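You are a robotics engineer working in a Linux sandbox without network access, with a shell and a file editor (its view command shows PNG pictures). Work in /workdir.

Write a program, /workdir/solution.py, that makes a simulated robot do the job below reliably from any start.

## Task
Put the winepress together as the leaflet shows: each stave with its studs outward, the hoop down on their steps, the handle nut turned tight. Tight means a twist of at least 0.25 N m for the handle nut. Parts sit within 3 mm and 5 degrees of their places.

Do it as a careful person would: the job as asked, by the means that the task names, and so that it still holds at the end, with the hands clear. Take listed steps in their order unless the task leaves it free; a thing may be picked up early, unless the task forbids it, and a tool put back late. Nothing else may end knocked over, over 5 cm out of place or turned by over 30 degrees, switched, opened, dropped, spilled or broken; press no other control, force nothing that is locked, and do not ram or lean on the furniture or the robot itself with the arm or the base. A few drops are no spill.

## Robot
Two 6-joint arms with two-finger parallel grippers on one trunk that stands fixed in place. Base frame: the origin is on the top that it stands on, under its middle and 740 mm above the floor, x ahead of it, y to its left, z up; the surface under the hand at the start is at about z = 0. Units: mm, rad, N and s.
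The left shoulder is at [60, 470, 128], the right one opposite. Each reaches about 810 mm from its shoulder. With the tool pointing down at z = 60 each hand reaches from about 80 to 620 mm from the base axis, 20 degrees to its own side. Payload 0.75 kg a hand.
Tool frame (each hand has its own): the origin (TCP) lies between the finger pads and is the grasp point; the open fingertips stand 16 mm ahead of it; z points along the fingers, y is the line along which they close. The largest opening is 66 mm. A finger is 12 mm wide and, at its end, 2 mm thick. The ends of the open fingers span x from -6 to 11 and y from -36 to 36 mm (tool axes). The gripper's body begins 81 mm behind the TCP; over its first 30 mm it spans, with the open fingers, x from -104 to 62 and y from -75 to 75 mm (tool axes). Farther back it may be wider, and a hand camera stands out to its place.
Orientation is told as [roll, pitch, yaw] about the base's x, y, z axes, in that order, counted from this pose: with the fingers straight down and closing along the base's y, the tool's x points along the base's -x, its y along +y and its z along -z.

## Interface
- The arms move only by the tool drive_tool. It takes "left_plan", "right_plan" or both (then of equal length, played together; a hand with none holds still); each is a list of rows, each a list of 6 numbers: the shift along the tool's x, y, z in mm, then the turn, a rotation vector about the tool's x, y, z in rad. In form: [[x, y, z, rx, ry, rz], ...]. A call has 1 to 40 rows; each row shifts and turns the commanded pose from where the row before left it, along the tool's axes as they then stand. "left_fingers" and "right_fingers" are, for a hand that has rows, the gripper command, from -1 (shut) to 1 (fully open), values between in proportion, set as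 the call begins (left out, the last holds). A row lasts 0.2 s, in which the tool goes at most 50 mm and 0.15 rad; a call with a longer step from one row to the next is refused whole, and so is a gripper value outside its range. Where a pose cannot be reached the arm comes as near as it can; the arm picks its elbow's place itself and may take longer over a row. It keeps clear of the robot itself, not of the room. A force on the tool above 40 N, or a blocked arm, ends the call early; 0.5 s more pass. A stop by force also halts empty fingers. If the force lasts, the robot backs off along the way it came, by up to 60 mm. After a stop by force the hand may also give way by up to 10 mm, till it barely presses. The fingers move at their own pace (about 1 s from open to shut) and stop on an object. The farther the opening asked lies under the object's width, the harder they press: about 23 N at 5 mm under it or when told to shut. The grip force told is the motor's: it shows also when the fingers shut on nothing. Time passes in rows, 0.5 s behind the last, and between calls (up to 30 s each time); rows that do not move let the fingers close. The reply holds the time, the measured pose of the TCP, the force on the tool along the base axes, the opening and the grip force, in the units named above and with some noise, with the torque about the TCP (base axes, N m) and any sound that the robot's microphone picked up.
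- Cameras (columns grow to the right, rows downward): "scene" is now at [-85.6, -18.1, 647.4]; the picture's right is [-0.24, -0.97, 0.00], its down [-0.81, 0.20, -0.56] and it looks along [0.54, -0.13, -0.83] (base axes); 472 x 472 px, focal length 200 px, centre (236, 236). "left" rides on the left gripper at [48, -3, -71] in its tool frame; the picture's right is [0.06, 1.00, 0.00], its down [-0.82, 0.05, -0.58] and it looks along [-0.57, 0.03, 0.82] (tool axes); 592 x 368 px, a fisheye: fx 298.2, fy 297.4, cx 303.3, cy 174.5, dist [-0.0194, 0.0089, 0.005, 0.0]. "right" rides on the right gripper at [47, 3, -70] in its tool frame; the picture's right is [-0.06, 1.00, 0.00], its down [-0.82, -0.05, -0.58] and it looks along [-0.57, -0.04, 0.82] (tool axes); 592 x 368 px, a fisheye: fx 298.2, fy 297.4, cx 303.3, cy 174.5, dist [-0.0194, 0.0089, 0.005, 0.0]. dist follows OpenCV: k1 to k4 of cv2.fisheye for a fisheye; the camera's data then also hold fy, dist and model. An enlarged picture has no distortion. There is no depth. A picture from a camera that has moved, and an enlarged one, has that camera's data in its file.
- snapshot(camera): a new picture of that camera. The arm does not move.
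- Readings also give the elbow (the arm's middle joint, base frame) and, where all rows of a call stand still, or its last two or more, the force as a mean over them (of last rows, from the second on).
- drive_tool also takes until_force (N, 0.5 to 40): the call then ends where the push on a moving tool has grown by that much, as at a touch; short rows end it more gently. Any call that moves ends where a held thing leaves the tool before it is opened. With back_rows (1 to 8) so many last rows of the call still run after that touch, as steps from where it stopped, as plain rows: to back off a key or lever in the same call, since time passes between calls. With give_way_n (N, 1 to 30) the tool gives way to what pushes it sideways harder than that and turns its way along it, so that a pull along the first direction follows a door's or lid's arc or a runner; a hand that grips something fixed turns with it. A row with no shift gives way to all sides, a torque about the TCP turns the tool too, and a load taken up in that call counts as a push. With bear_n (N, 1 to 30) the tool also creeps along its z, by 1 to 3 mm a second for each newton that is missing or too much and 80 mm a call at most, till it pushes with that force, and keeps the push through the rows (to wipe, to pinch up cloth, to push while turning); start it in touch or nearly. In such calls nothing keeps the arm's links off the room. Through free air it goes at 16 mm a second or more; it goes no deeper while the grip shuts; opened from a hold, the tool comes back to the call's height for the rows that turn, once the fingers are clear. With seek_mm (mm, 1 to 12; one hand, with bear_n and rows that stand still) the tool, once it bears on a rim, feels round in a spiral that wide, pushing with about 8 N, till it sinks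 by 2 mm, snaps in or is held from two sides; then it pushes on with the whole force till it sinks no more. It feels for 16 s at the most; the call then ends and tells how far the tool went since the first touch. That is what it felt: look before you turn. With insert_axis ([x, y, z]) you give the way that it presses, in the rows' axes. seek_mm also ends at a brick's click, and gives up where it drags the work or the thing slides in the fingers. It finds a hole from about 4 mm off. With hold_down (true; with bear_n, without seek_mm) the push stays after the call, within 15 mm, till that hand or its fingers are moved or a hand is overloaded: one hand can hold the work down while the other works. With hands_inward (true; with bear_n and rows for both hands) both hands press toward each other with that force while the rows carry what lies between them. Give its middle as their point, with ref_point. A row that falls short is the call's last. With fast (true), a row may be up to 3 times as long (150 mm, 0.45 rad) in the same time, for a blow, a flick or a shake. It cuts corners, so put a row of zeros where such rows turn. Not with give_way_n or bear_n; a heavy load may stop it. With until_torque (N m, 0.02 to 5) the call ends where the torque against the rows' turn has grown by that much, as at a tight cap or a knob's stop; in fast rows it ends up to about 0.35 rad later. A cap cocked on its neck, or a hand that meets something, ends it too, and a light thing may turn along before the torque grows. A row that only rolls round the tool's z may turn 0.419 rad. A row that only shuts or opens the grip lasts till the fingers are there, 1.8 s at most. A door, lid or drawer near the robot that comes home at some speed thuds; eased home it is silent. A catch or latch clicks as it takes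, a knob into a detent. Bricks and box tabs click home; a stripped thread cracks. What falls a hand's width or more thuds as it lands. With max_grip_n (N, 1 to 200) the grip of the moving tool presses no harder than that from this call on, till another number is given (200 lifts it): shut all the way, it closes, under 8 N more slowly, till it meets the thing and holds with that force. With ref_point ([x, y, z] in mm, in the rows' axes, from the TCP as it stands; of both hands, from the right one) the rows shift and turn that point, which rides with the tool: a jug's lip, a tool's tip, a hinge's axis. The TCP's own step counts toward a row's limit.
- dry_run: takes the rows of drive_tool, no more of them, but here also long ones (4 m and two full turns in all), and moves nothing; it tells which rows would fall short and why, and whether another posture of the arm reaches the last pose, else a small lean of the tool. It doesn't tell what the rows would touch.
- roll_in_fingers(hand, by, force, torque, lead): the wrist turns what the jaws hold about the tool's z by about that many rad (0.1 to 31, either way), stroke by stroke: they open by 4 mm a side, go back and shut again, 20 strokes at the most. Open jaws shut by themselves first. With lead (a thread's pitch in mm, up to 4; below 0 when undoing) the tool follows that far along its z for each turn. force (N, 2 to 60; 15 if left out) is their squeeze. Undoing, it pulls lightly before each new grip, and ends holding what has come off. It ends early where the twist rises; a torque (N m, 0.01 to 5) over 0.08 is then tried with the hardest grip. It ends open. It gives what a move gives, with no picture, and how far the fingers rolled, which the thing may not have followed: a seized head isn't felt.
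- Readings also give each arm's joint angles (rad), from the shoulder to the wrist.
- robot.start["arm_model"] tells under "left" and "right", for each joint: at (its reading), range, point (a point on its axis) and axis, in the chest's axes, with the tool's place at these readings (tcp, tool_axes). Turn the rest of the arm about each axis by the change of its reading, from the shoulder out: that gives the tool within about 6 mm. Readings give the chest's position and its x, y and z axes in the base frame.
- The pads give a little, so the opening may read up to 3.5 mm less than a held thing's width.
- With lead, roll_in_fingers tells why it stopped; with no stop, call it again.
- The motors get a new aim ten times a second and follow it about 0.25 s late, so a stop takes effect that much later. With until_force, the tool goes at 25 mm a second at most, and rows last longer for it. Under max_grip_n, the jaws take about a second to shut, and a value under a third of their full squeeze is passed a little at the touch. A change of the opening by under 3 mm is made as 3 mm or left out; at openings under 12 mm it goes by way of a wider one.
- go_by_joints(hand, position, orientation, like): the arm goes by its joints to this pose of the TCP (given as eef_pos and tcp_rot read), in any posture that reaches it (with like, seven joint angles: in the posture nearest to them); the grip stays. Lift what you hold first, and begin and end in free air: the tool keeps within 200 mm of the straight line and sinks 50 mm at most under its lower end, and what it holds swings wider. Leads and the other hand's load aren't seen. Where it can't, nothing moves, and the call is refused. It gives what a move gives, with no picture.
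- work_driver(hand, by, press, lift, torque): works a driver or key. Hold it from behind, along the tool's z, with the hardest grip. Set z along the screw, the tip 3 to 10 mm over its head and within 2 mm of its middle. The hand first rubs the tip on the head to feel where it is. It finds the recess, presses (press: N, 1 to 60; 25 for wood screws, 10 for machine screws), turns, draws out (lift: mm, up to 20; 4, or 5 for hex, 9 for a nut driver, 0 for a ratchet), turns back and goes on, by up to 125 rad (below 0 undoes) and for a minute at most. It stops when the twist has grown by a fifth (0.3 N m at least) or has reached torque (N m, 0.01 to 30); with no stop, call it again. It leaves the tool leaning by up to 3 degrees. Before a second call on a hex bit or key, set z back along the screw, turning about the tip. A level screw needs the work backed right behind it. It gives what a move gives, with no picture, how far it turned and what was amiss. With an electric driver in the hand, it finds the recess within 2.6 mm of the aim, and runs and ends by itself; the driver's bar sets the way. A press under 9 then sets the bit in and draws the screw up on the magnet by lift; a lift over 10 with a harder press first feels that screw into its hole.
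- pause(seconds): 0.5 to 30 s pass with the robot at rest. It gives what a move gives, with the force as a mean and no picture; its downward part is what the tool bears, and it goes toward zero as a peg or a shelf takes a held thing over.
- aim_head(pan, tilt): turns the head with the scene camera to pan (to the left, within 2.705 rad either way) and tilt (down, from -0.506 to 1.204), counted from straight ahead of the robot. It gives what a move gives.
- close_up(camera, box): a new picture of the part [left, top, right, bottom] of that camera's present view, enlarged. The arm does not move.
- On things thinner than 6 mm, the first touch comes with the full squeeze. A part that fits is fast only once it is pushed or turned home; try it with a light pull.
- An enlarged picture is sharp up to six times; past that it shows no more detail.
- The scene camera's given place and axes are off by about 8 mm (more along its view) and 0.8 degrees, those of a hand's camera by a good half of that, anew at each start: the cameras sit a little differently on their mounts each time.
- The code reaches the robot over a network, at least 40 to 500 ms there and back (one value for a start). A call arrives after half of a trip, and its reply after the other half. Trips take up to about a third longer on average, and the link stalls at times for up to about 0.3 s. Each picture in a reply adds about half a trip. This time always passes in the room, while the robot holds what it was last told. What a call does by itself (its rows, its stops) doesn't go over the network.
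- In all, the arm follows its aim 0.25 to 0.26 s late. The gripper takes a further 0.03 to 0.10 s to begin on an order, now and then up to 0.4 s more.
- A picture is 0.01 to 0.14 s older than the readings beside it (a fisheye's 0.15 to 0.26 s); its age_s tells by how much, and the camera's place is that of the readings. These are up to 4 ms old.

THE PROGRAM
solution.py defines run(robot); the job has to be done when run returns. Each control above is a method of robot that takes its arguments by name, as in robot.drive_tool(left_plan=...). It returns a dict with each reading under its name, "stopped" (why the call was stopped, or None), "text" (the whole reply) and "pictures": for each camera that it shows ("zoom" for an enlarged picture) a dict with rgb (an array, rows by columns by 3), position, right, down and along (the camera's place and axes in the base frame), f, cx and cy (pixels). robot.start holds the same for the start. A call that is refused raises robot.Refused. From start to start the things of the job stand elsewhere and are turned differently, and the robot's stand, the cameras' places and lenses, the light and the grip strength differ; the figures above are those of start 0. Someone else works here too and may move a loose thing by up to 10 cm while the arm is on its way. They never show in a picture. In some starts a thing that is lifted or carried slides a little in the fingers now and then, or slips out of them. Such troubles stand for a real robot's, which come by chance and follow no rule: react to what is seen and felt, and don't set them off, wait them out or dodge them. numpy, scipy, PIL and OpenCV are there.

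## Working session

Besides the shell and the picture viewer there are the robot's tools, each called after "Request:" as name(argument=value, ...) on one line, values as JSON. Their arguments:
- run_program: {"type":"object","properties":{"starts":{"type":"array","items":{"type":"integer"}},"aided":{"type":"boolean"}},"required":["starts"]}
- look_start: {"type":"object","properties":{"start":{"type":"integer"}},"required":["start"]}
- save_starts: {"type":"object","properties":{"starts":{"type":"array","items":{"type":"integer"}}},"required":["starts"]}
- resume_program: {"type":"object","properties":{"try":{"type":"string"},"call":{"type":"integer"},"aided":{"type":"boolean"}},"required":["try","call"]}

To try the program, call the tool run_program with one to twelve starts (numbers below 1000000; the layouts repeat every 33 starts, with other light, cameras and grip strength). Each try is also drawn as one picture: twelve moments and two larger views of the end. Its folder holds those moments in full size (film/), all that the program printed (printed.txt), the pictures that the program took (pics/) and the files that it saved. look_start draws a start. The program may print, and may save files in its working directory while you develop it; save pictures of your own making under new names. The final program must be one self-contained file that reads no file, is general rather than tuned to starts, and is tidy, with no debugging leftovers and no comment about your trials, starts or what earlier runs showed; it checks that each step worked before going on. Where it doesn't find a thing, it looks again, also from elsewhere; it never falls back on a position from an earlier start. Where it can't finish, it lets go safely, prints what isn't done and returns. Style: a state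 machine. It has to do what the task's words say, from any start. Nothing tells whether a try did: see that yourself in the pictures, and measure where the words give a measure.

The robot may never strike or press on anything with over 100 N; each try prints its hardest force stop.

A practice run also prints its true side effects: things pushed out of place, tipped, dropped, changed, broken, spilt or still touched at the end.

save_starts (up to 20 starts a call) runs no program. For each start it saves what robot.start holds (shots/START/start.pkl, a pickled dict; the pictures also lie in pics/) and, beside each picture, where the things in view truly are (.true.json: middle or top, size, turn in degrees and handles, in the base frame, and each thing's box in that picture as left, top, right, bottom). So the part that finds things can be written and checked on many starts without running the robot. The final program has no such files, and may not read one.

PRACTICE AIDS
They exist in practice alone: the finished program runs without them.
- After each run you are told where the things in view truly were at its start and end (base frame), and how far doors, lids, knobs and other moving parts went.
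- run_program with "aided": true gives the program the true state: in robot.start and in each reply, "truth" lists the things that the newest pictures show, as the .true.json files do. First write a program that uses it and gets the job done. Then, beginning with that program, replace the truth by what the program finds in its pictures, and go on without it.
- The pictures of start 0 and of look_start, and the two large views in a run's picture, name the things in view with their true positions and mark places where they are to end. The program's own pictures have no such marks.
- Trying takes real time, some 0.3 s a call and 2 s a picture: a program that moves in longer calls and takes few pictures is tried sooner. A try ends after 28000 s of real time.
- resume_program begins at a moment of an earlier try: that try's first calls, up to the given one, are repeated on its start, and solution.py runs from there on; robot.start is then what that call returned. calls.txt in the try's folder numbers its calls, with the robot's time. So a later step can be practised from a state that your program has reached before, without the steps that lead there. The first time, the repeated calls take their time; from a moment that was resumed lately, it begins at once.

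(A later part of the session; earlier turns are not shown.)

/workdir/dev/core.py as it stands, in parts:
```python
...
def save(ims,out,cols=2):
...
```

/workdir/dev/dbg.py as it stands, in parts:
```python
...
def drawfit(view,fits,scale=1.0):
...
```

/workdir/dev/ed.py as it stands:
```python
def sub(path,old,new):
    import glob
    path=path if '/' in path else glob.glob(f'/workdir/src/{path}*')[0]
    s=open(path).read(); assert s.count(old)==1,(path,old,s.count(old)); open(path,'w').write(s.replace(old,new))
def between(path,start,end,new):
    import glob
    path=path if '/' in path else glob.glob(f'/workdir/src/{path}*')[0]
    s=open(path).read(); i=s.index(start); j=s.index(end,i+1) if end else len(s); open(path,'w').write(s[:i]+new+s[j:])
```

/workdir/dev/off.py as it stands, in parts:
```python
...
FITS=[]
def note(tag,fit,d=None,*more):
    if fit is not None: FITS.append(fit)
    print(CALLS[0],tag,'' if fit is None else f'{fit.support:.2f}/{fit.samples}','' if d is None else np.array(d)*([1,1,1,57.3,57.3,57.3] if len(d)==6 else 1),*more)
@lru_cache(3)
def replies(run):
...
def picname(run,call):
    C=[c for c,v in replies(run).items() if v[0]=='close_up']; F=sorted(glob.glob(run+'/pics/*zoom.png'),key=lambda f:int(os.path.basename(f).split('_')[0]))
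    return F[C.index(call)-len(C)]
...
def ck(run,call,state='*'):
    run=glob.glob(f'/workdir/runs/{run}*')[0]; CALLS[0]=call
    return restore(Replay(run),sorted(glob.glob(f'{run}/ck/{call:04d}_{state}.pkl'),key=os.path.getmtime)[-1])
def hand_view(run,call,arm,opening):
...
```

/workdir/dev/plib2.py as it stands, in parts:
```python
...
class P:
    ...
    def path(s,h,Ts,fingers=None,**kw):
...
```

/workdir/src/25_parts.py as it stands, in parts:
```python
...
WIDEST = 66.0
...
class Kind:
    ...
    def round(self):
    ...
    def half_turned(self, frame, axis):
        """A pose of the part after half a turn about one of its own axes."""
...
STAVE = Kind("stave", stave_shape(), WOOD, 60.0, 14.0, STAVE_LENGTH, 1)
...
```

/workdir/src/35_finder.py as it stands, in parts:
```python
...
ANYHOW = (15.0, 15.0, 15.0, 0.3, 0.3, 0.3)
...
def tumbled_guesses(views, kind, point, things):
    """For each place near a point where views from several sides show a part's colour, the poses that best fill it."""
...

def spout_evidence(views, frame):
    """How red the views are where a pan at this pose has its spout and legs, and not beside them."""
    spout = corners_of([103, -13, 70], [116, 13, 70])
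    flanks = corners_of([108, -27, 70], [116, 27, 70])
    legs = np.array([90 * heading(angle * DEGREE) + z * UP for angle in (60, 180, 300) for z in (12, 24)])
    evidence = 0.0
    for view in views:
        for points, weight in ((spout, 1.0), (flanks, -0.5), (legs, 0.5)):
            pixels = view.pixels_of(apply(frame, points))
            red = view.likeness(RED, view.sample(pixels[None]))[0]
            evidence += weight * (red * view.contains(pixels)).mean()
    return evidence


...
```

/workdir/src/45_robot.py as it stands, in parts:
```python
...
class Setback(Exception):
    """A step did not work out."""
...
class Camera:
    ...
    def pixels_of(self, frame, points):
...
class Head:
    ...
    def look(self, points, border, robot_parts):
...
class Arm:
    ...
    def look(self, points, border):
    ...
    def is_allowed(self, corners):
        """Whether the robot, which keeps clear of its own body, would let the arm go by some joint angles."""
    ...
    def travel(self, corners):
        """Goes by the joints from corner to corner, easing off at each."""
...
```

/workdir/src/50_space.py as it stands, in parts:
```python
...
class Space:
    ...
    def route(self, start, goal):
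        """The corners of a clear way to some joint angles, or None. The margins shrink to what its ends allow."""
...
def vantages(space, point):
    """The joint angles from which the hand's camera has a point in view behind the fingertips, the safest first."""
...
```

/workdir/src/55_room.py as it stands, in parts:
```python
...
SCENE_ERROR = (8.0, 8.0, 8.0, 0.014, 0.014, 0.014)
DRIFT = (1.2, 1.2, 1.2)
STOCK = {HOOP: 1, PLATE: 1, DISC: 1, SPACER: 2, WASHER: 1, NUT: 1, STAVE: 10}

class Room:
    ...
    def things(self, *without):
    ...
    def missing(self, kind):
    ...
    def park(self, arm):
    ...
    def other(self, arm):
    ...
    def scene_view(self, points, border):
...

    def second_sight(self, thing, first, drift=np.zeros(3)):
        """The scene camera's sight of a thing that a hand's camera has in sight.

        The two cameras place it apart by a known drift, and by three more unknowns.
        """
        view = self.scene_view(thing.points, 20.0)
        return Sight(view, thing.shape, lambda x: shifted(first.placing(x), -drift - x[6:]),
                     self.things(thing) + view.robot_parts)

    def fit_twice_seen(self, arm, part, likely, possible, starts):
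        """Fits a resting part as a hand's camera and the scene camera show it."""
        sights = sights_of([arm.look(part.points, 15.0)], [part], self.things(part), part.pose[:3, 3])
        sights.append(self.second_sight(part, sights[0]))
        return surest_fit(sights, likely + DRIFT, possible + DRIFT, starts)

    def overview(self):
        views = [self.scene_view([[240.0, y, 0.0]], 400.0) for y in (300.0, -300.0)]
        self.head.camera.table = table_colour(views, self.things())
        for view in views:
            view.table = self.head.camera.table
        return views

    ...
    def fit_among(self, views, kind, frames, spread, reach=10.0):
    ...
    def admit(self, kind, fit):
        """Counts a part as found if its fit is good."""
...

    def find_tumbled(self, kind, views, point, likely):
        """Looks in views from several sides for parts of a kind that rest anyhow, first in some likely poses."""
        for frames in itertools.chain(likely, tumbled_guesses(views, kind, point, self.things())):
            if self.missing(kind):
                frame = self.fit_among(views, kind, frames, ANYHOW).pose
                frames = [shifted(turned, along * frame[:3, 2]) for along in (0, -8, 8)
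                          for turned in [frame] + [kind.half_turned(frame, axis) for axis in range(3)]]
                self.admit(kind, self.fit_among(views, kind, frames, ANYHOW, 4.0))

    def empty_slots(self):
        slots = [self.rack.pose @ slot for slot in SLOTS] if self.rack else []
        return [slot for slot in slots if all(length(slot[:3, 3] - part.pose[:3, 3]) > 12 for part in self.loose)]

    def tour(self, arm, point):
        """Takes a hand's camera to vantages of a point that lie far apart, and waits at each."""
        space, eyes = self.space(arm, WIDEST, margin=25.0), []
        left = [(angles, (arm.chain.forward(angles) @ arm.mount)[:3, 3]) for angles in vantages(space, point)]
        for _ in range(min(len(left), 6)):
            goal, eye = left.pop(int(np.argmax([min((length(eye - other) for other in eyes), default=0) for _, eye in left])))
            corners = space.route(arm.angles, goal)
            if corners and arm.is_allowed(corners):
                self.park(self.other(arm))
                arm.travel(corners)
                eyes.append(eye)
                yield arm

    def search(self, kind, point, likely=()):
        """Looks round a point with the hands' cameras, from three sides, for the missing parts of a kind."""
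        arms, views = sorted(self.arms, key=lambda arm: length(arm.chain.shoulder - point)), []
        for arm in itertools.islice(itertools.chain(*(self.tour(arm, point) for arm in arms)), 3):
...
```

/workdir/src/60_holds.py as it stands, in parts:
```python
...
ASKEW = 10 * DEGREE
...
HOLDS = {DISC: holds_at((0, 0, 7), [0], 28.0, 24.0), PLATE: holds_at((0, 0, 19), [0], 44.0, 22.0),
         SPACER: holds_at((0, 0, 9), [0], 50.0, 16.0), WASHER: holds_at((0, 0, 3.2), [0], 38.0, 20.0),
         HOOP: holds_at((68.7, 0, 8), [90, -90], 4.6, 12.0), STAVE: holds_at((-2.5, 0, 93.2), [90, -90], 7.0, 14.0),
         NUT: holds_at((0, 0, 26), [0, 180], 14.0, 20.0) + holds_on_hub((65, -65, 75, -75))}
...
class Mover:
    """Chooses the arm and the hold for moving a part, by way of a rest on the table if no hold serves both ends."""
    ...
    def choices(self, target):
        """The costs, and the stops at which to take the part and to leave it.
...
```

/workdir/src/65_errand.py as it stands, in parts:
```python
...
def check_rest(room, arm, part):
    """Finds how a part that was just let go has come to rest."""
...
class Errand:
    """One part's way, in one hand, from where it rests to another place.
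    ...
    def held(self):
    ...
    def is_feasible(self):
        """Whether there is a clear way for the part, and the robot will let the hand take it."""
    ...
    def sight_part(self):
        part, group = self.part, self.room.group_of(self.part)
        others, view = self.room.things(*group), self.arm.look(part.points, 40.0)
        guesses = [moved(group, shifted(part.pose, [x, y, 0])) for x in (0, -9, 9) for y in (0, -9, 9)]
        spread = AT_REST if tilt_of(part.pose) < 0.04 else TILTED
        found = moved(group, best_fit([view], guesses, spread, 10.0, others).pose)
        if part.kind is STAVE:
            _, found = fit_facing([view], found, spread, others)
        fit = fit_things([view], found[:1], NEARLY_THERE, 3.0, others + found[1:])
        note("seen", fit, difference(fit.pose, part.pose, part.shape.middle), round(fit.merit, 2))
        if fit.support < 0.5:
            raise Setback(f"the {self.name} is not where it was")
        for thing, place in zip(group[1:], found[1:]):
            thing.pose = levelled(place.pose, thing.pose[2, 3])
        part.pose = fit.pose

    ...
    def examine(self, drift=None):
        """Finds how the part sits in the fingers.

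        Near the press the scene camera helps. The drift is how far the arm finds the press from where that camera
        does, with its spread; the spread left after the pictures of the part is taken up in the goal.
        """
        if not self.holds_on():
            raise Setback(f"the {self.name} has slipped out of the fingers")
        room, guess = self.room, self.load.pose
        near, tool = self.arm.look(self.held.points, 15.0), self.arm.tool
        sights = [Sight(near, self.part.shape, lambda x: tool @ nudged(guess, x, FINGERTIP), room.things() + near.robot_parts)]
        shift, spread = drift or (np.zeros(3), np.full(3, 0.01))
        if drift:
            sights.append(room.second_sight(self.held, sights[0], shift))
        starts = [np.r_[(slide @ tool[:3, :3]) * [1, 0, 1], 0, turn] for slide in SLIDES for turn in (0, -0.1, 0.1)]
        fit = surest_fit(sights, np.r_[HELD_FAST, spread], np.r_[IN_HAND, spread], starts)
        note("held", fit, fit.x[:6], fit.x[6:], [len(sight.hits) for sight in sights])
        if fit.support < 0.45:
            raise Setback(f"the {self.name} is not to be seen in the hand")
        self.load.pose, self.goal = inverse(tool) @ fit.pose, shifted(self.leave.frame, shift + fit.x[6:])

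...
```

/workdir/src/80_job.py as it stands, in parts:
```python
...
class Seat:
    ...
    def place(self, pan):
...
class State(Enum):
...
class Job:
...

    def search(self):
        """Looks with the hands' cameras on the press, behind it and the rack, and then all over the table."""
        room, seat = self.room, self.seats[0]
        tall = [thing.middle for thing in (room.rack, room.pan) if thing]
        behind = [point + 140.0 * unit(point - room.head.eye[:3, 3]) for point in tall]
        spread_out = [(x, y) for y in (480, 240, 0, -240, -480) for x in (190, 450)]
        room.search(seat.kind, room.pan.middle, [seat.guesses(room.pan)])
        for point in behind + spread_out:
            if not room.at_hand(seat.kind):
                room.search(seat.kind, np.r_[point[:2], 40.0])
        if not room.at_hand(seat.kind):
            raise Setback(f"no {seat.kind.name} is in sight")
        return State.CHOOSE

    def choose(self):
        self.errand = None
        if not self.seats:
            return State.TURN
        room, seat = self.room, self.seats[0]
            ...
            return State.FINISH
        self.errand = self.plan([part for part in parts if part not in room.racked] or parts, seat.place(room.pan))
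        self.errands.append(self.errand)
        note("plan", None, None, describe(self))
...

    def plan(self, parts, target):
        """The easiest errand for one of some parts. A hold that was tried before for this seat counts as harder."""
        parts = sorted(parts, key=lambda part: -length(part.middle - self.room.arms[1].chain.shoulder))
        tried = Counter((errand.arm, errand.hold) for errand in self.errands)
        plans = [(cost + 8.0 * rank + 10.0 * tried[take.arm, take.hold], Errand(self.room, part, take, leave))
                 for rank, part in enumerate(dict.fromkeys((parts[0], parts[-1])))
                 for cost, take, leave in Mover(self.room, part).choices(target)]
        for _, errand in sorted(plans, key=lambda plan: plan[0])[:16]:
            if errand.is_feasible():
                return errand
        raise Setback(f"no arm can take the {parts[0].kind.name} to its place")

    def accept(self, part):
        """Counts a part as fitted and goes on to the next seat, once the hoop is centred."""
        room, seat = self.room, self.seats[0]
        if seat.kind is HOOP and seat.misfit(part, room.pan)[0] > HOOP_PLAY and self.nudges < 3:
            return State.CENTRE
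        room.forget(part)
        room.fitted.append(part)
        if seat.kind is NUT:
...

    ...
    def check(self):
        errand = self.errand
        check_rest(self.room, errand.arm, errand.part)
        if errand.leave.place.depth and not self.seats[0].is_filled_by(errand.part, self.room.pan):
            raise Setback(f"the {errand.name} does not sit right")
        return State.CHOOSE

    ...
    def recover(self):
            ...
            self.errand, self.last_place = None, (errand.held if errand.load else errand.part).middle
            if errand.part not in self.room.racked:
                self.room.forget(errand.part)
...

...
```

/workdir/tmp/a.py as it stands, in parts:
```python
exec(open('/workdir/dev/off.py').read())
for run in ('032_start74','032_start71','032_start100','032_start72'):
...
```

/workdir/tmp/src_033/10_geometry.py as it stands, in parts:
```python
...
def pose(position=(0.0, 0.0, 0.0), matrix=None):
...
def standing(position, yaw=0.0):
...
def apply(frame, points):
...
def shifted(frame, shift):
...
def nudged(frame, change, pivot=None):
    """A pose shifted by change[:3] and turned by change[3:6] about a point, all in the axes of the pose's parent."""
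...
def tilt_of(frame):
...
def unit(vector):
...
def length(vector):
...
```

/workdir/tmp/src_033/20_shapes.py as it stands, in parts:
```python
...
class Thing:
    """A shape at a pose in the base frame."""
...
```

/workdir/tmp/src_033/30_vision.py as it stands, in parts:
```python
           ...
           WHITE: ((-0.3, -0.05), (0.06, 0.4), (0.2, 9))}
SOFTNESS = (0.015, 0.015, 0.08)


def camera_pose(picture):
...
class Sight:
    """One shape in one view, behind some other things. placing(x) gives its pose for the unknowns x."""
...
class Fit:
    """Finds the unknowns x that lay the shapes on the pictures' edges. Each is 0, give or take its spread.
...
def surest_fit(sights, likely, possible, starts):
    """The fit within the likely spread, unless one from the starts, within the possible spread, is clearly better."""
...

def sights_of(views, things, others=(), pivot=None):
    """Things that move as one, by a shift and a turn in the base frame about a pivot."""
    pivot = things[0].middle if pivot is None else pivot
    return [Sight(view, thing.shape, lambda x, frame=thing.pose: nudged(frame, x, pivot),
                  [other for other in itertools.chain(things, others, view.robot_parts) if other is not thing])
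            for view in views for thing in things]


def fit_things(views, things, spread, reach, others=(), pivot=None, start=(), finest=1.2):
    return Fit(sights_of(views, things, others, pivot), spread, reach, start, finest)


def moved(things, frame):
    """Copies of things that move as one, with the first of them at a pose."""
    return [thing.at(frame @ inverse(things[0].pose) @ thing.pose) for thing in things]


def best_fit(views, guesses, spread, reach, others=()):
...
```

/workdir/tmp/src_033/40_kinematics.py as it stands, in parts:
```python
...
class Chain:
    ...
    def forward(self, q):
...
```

View /workdir/tmp/m.png

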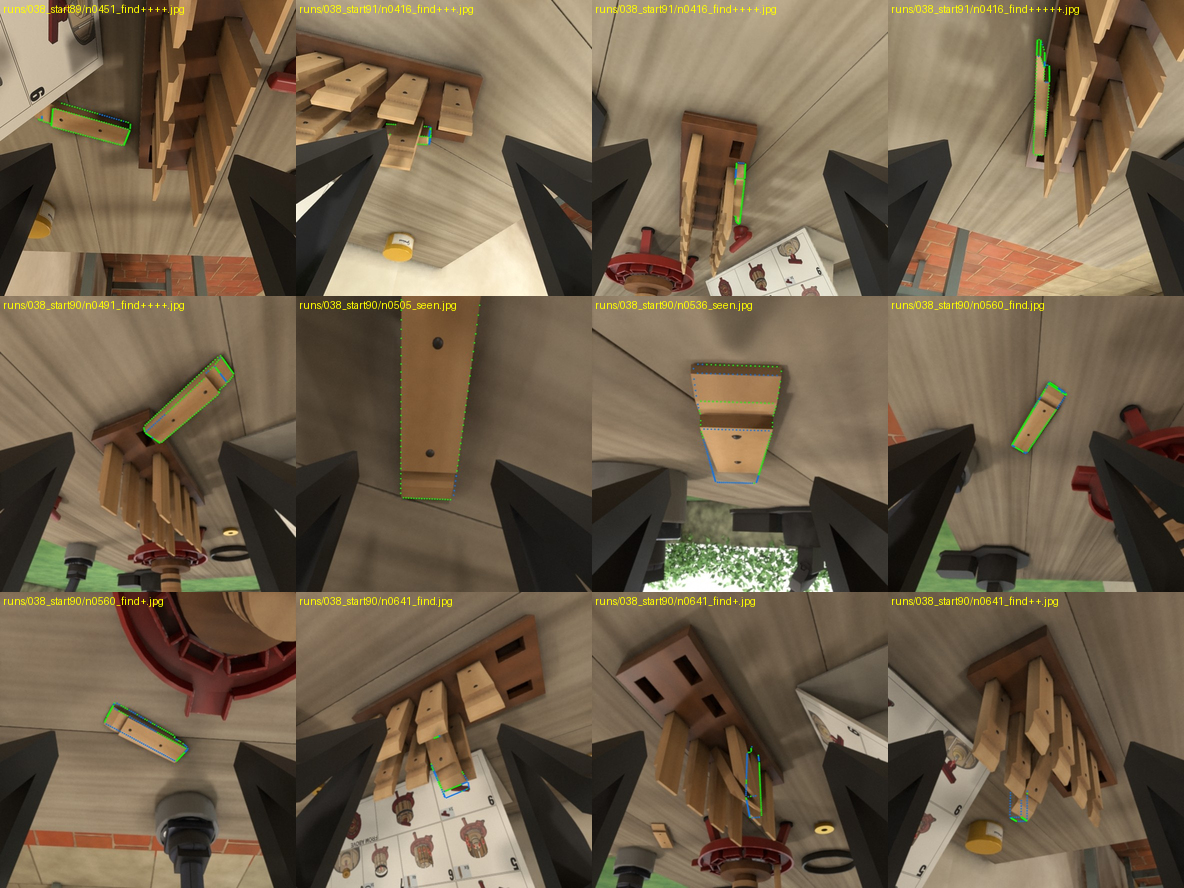

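```bash
cd /workdir; cat > tmp/e.py <<'EOF'
exec(open('/workdir/dev/ed.py').read())
between('30','def sights_of(','def moved(','''def sights_of(views, things, others=(), pivot=None):
    """Things that move as one, by a shift and a turn about a pivot. Three more unknowns shift them in each later view."""
    pivot = things[0].middle if pivot is None else pivot

    def placing(frame, index, x):
        return shifted(nudged(frame, x, pivot), x[3 * index + 3:3 * index + 6] if index else 0.0)

    return [Sight(view, thing.shape, partial(placing, thing.pose, index),
                  [other for other in itertools.chain(things, others, view.robot_parts) if other is not thing])
            for index, view in enumerate(views) for thing in things]


def fit_things(views, things, spread, reach, others=(), pivot=None, start=(), finest=1.2):
    return Fit(sights_of(views, things, others, pivot), spread + DRIFT * (len(views) - 1), reach, start, finest)


''')
sub('30','SOFTNESS = (0.015, 0.015, 0.08)\n','SOFTNESS = (0.015, 0.015, 0.08)\nDRIFT = (1.2, 1.2, 1.2)\n')
sub('55','DRIFT = (1.2, 1.2, 1.2)\n','')
between('55','    def second_sight(','    def overview(','''    def fit_twice_seen(self, arm, part, likely, possible, starts):
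        """Fits a resting part as a hand's camera and the scene camera show it."""
        views = [arm.look(part.points, 15.0), self.scene_view(part.points, 20.0)]
        sights = sights_of(views, [part], self.things(part), part.pose[:3, 3])
        return surest_fit(sights, likely + DRIFT, possible + DRIFT, starts)

''')
sub('65','''            sights.append(room.second_sight(self.held, sights[0], shift))
''','''            far = room.scene_view(self.held.points, 20.0)
            sights.append(Sight(far, self.part.shape, lambda x: shifted(sights[0].placing(x), -shift - x[6:]),
                                room.things() + far.robot_parts))
''')
between('55','    def find_tumbled(','    def empty_slots','''    def find_tumbled(self, kind, views, point, likely):
        """Looks in views from several sides for parts of a kind that rest anyhow, first in some likely poses."""
        for frames in itertools.chain(likely, tumbled_guesses(views, kind, point, self.things())):
            if self.missing(kind):
                fit, merit = self.fit_among(views, kind, frames, ANYHOW), 0.25
                while fit.merit > 1.02 * merit:
                    fit, merit = self.fit_among(views, kind, look_alikes(kind, fit.pose), ANYHOW, 4.0), fit.merit
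                self.admit(kind, fit)

''')
sub('35','def spout_evidence','''def look_alikes(kind, frame):
    """A part's pose, and others that are easily taken for it."""
    changes = [standing([0, 0, 0])] + [standing(sense * np.array(shift), sense * turn) for sense in (1, -1)
                                       for shift, turn in (((5, 0, 0), 0), ((0, 5, 0), 0), ((0, 0, 8), 0), ((0, 0, 0), 0.3))]
    return [turned @ change for turned in [frame] + [kind.half_turned(frame, axis) for axis in range(3)] for change in changes]


def spout_evidence''')
between('55','    def tour(','    def search(','''    def tour(self, arm, point):
        """Takes a hand's camera over a point and then to vantages that lie far apart, and waits at each."""
        space, visited = self.space(arm, WIDEST, margin=25.0), []
        left = [(unit((arm.chain.forward(angles) @ arm.mount)[:3, 3] - point), angles) for angles in vantages(space, point)]
        left = [(way, angles) for way, angles in left if way[2] > 0.6]
        for _ in range(min(len(left), 6)):
            apart = [min((length(way - other) for other in visited), default=min(way[2], 0.95)) for way, _ in left]
            way, goal = left.pop(int(np.argmax(apart)))
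            corners = space.route(arm.angles, goal)
            if corners and arm.is_allowed(corners):
                self.park(self.other(arm))
                arm.travel(corners)
                visited.append(way)
                yield arm

''')
sub('65','''        if part.kind is STAVE:
            _, found''','''        if self.hold in HOLDS[STAVE]:
            _, found''')
sub('80','''        self.errand = self.plan([part for part in parts if part not in room.racked] or parts, seat.place(room.pan))
''','''        self.errand = self.plan(parts, seat.place(room.pan))
''')
between('80','    def plan(','    def accept(','''    def plan(self, parts, target):
        """The easiest errand for one of some parts: for those that stand free, else the racked, else the fallen ones.

        A hold that was tried before for this seat counts as harder.
        """
        room, tried = self.room, Counter((errand.arm, errand.hold) for errand in self.errands)
        parts = sorted(parts, key=lambda part: -length(part.middle - room.arms[1].chain.shoulder))
        fallen = [part for part in parts if tilt_of(part.pose) > math.pi / 4]
        racked = [part for part in parts if part in room.racked]
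        free = [part for part in parts if part not in fallen + racked]
        for some in (free, racked[:1] + racked[1:][-1:], racked[1:-1], fallen):
            plans = [(cost + 8.0 * rank + 10.0 * tried[take.arm, take.hold], Errand(room, part, take, leave))
                     for rank, part in enumerate(some) for cost, take, leave in Mover(room, part).choices(target)]
            for _, errand in sorted(plans, key=lambda plan: plan[0])[:16]:
                if errand.is_feasible():
                    return errand
        raise Setback(f"no arm can take the {parts[0].kind.name} to its place")

''')
sub('80','''        errand = self.errand
        check_rest(''','''        errand = self.errand
        if tilt_of(errand.part.pose) > ASKEW:
            return State.RECOVER
        check_rest(''')
sub('80','if errand.part not in self.room.racked:','if errand.part not in self.room.racked or self.setbacks > 1:')
sub('80','''        for point in behind + spread_out:''','''        for point in tall[:-1] + behind + spread_out:''')
sub('80','on the press, behind it and the rack, and then','on the press and the rack, behind them, and then')
EOF
python tmp/e.py; cat > tmp/t.py <<'EOF'
exec(open('/workdir/dev/off.py').read())
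def hv(run,job,calls):
    out=[]
    for c in calls:
        n,k,r=replies(glob.glob(f'/workdir/runs/{run}*')[0])[c]; arm=[a for a in job.room.arms if a.name==k['camera']][0]
        out.append(hand_view(run,c,arm,66)[0])
    return out
def note(tag,fit,d=None,*more):
    if tag=='find': FITS.append(fit); print(tag,f'{fit.support:.2f}/{fit.samples}',d,*more,fit.pose[:3,0].round(1),fit.pose[:3,2].round(1),fit.x[6:])
for run,end in [('038_start89',451),('038_start91',416),('038_start90',491),('038_start90',560),('038_start90',641)]:
    c=max(int(os.path.basename(f)[:4]) for f in glob.glob(f'/workdir/runs/{run}/ck/*TRACE*') if int(os.path.basename(f)[:4])<end)
    job=ck(run,c,'TRACE'); R=replies(f'/workdir/runs/{run}')
    views=hv(run,job,[k for k in range(c+1,end+1) if R[k][0]=='close_up'])
    t=time.time(); job.room.find_tumbled(STAVE,views,np.r_[job.last_place[:2],40],[]); print(run,end,time.time()-t)
EOF
python tmp/t.py
```

```text
find 0.82/534 [456.2 349.3  10. ] stave 0.73 89 [-0.  0.  1.] [ 1.  -0.3  0. ] [0.  0.2 0.  0.9 0.2 0.1]
038_start89 451 4.073523998260498
find 0.82/318 [355.7 500.5  37.7] stave 0.68 90 [-0.9 -0.5 -0. ] [ 0.5 -0.9  0. ] [ 0.6  0.1  0.3 -0.  -0.4 -0. ]
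038_start91 416 4.068424940109253
find 0.70/571 [515.3 428.9  18.9] stave 0.65 101 [0.2 0.  1. ] [ 0.9  0.3 -0.2] [-0.1  0.5  0.2  1.  -0.3 -0.1]
038_start90 491 4.258331298828125
find 0.71/504 [149.7  75.    1.6] stave 0.67 87 [ 0.  -0.1 -1. ] [-0.5 -0.9  0.1] [-1.5  0.8 -0.1 -0.2 -1.7 -0.3]
038_start90 560 5.19655966758728
find 0.43/324 [463.4 276.4  66.8] stave 0.37 22 [-1.   0.3  0. ] [0.1 0.3 0.9] [-0.3  0.1 -0.   0.8  0.1  0.4]
find 0.26/466 [441.7 275.2 110.5] stave 0.2 87 [-0.7  0.7 -0. ] [-0.7 -0.7  0.1] [ 0.4  0.2 -0.3  0.8  0.2  0.6]
find 0.33/305 [474.1 322.6  97.7] stave 0.24 108 [ 0.8 -0.4 -0.5] [ 0.2  0.9 -0.3] [-0.8 -0.3  0.4  0.9 -0.3  0.4]
038_start90 641 6.60333251953125
```

```bash
cd /workdir; cat >> tmp/t.py <<'EOF'
EOF
sed -i 's/^for run,end in .*/for run,end in [("038_start90",560)]:/' tmp/t.py; cat >> tmp/t.py <<'EOF'
f0=FITS[0]
fr=STAVE.half_turned(f0.pose,2); fr=shifted(fr,[0,0,4.4])
f1=fit_things(views,[Thing(STAVE.shape,fr)],ANYHOW,3.0,job.room.things()); print(f1.support,f1.merit,f1.samples,apply(f1.pose,STAVE.shape.middle),f1.pose[:3,0],f1.x[6:])
ims=[]
for f in (f0,f1):
    for s in f.sights:
        im=drawfit(s.view,[f],2.0); u=(s.view.pixels_of(apply(f.pose,STAVE.shape.middle))[0]*2).astype(int); ims.append(im[max(u[1]-190,0):u[1]+190,max(u[0]-190,0):u[0]+190])
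save(ims,'/workdir/tmp/m.png',3)
EOF
python tmp/t.py
```

```text
find 0.71/504 [149.7  75.    1.6] stave 0.67 87 [ 0.  -0.1 -1. ] [-0.5 -0.9  0.1] [-1.5  0.8 -0.1 -0.2 -1.7 -0.3]
038_start90 560 4.63041090965271
0.4600355625152588 0.433439270919327 261 [149.1  74.7   4.6] [-0.   0.1  1. ] [ 0.3 -0.4  0.2  0.5 -0.1  0.2]
```

View /workdir/tmp/m.png

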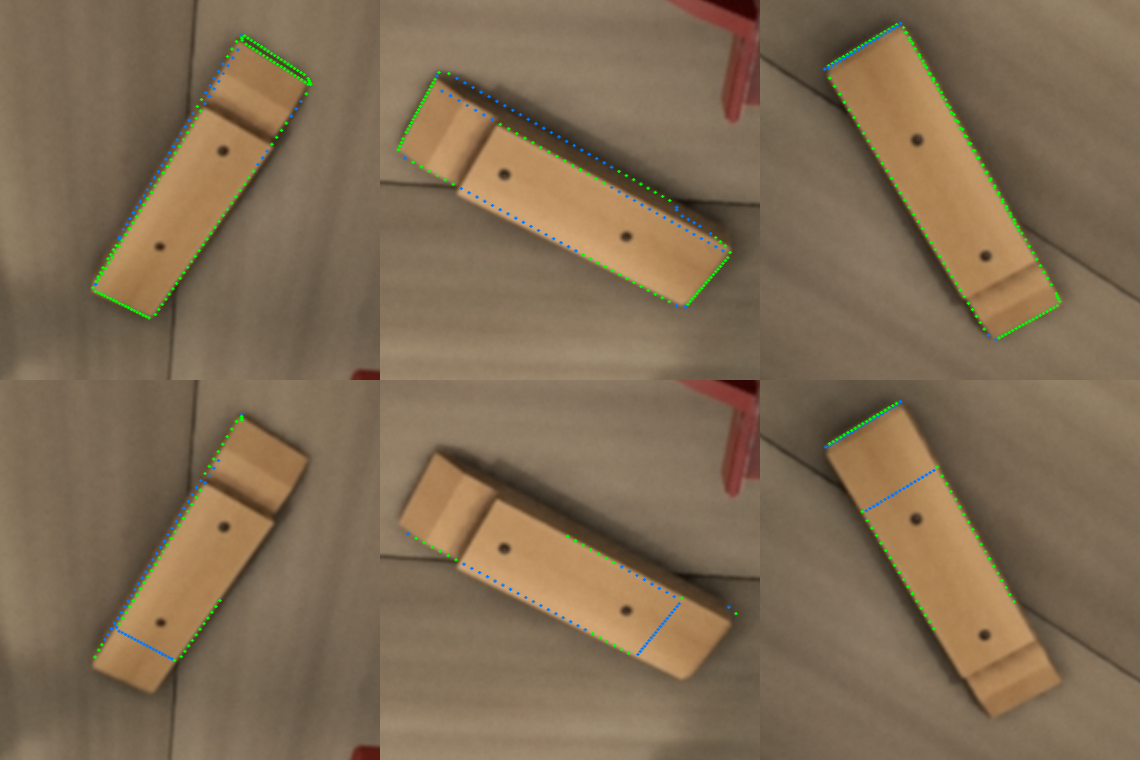

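```bash
cd /workdir; ls; ls src dev tmp | head -120; wc -l src/*
```

```text
dev
old
pics
runs
shots
solution.py
src
start0
tmp
dev:
a9.py
a9b.py
a9c.py
a9d.py
a9e.py
a9f.py
build.sh
c1.py
c2.py
c2b.py
c3.py
c4.py
c5.py
c6.py
c7.py
calib.py
col.py
core.py
dbg.py
e1.py
e2.py
e3.py
e4.py
ed.py
ends.py
hov.py
lg.sh
mock.py
mont.py
off.py
p1.py
p2.py
p3.py
p4.py
p5.py
p6.py
plib.py
plib2.py
rep.py
res.sh
s1.py
s2.py
s3.py
s4.py
s5.py
s6.py
s7.py
shapes_g.py
stats.py
sum.py
t_find.py
t_plan.py
t_r2.py
t_r3.py
t_r4.py
t_rack.py
t_reach.py

src:
00_head.py
10_geometry.py
20_shapes.py
25_parts.py
30_vision.py
35_finder.py
40_kinematics.py
45_robot.py
50_space.py
55_room.py
58_calibration.py
60_holds.py
65_errand.py
70_nut.py
80_job.py

tmp:
a.py
a9.pkl
a9.txt
a9_2.png
a9_20.png
drop1.py
drop2.py
e.py
hand.png
m.png
m2.png
nut.png
resume
s00_left.png
s00_right.png
s00_scene.png
s01_left.png
s01_right.png
s01_scene.png
s02_left.png
s02_right.png
s02_scene.png
s03_left.png
s03_right.png
s03_scene.png
s04_left.png
s04_right.png
s04_scene.png
s05_left.png
s05_right.png
s05_scene.png
s06_left.png
s06_right.png
s06_scene.png
s07_left.png
s07_right.png
s07_scene.png
s08_left.png
s08_right.png
s08_scene.png
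s09_left.png
s09_right.png
s09_scene.png
    15 src/00_head.py
   117 src/10_geometry.py
   226 src/20_shapes.py
   161 src/25_parts.py
   214 src/30_vision.py
   211 src/35_finder.py
    52 src/40_kinematics.py
   272 src/45_robot.py
   126 src/50_space.py
   187 src/55_room.py
    97 src/58_calibration.py
   184 src/60_holds.py
   224 src/65_errand.py
   110 src/70_nut.py
   276 src/80_job.py
  2472 total
```

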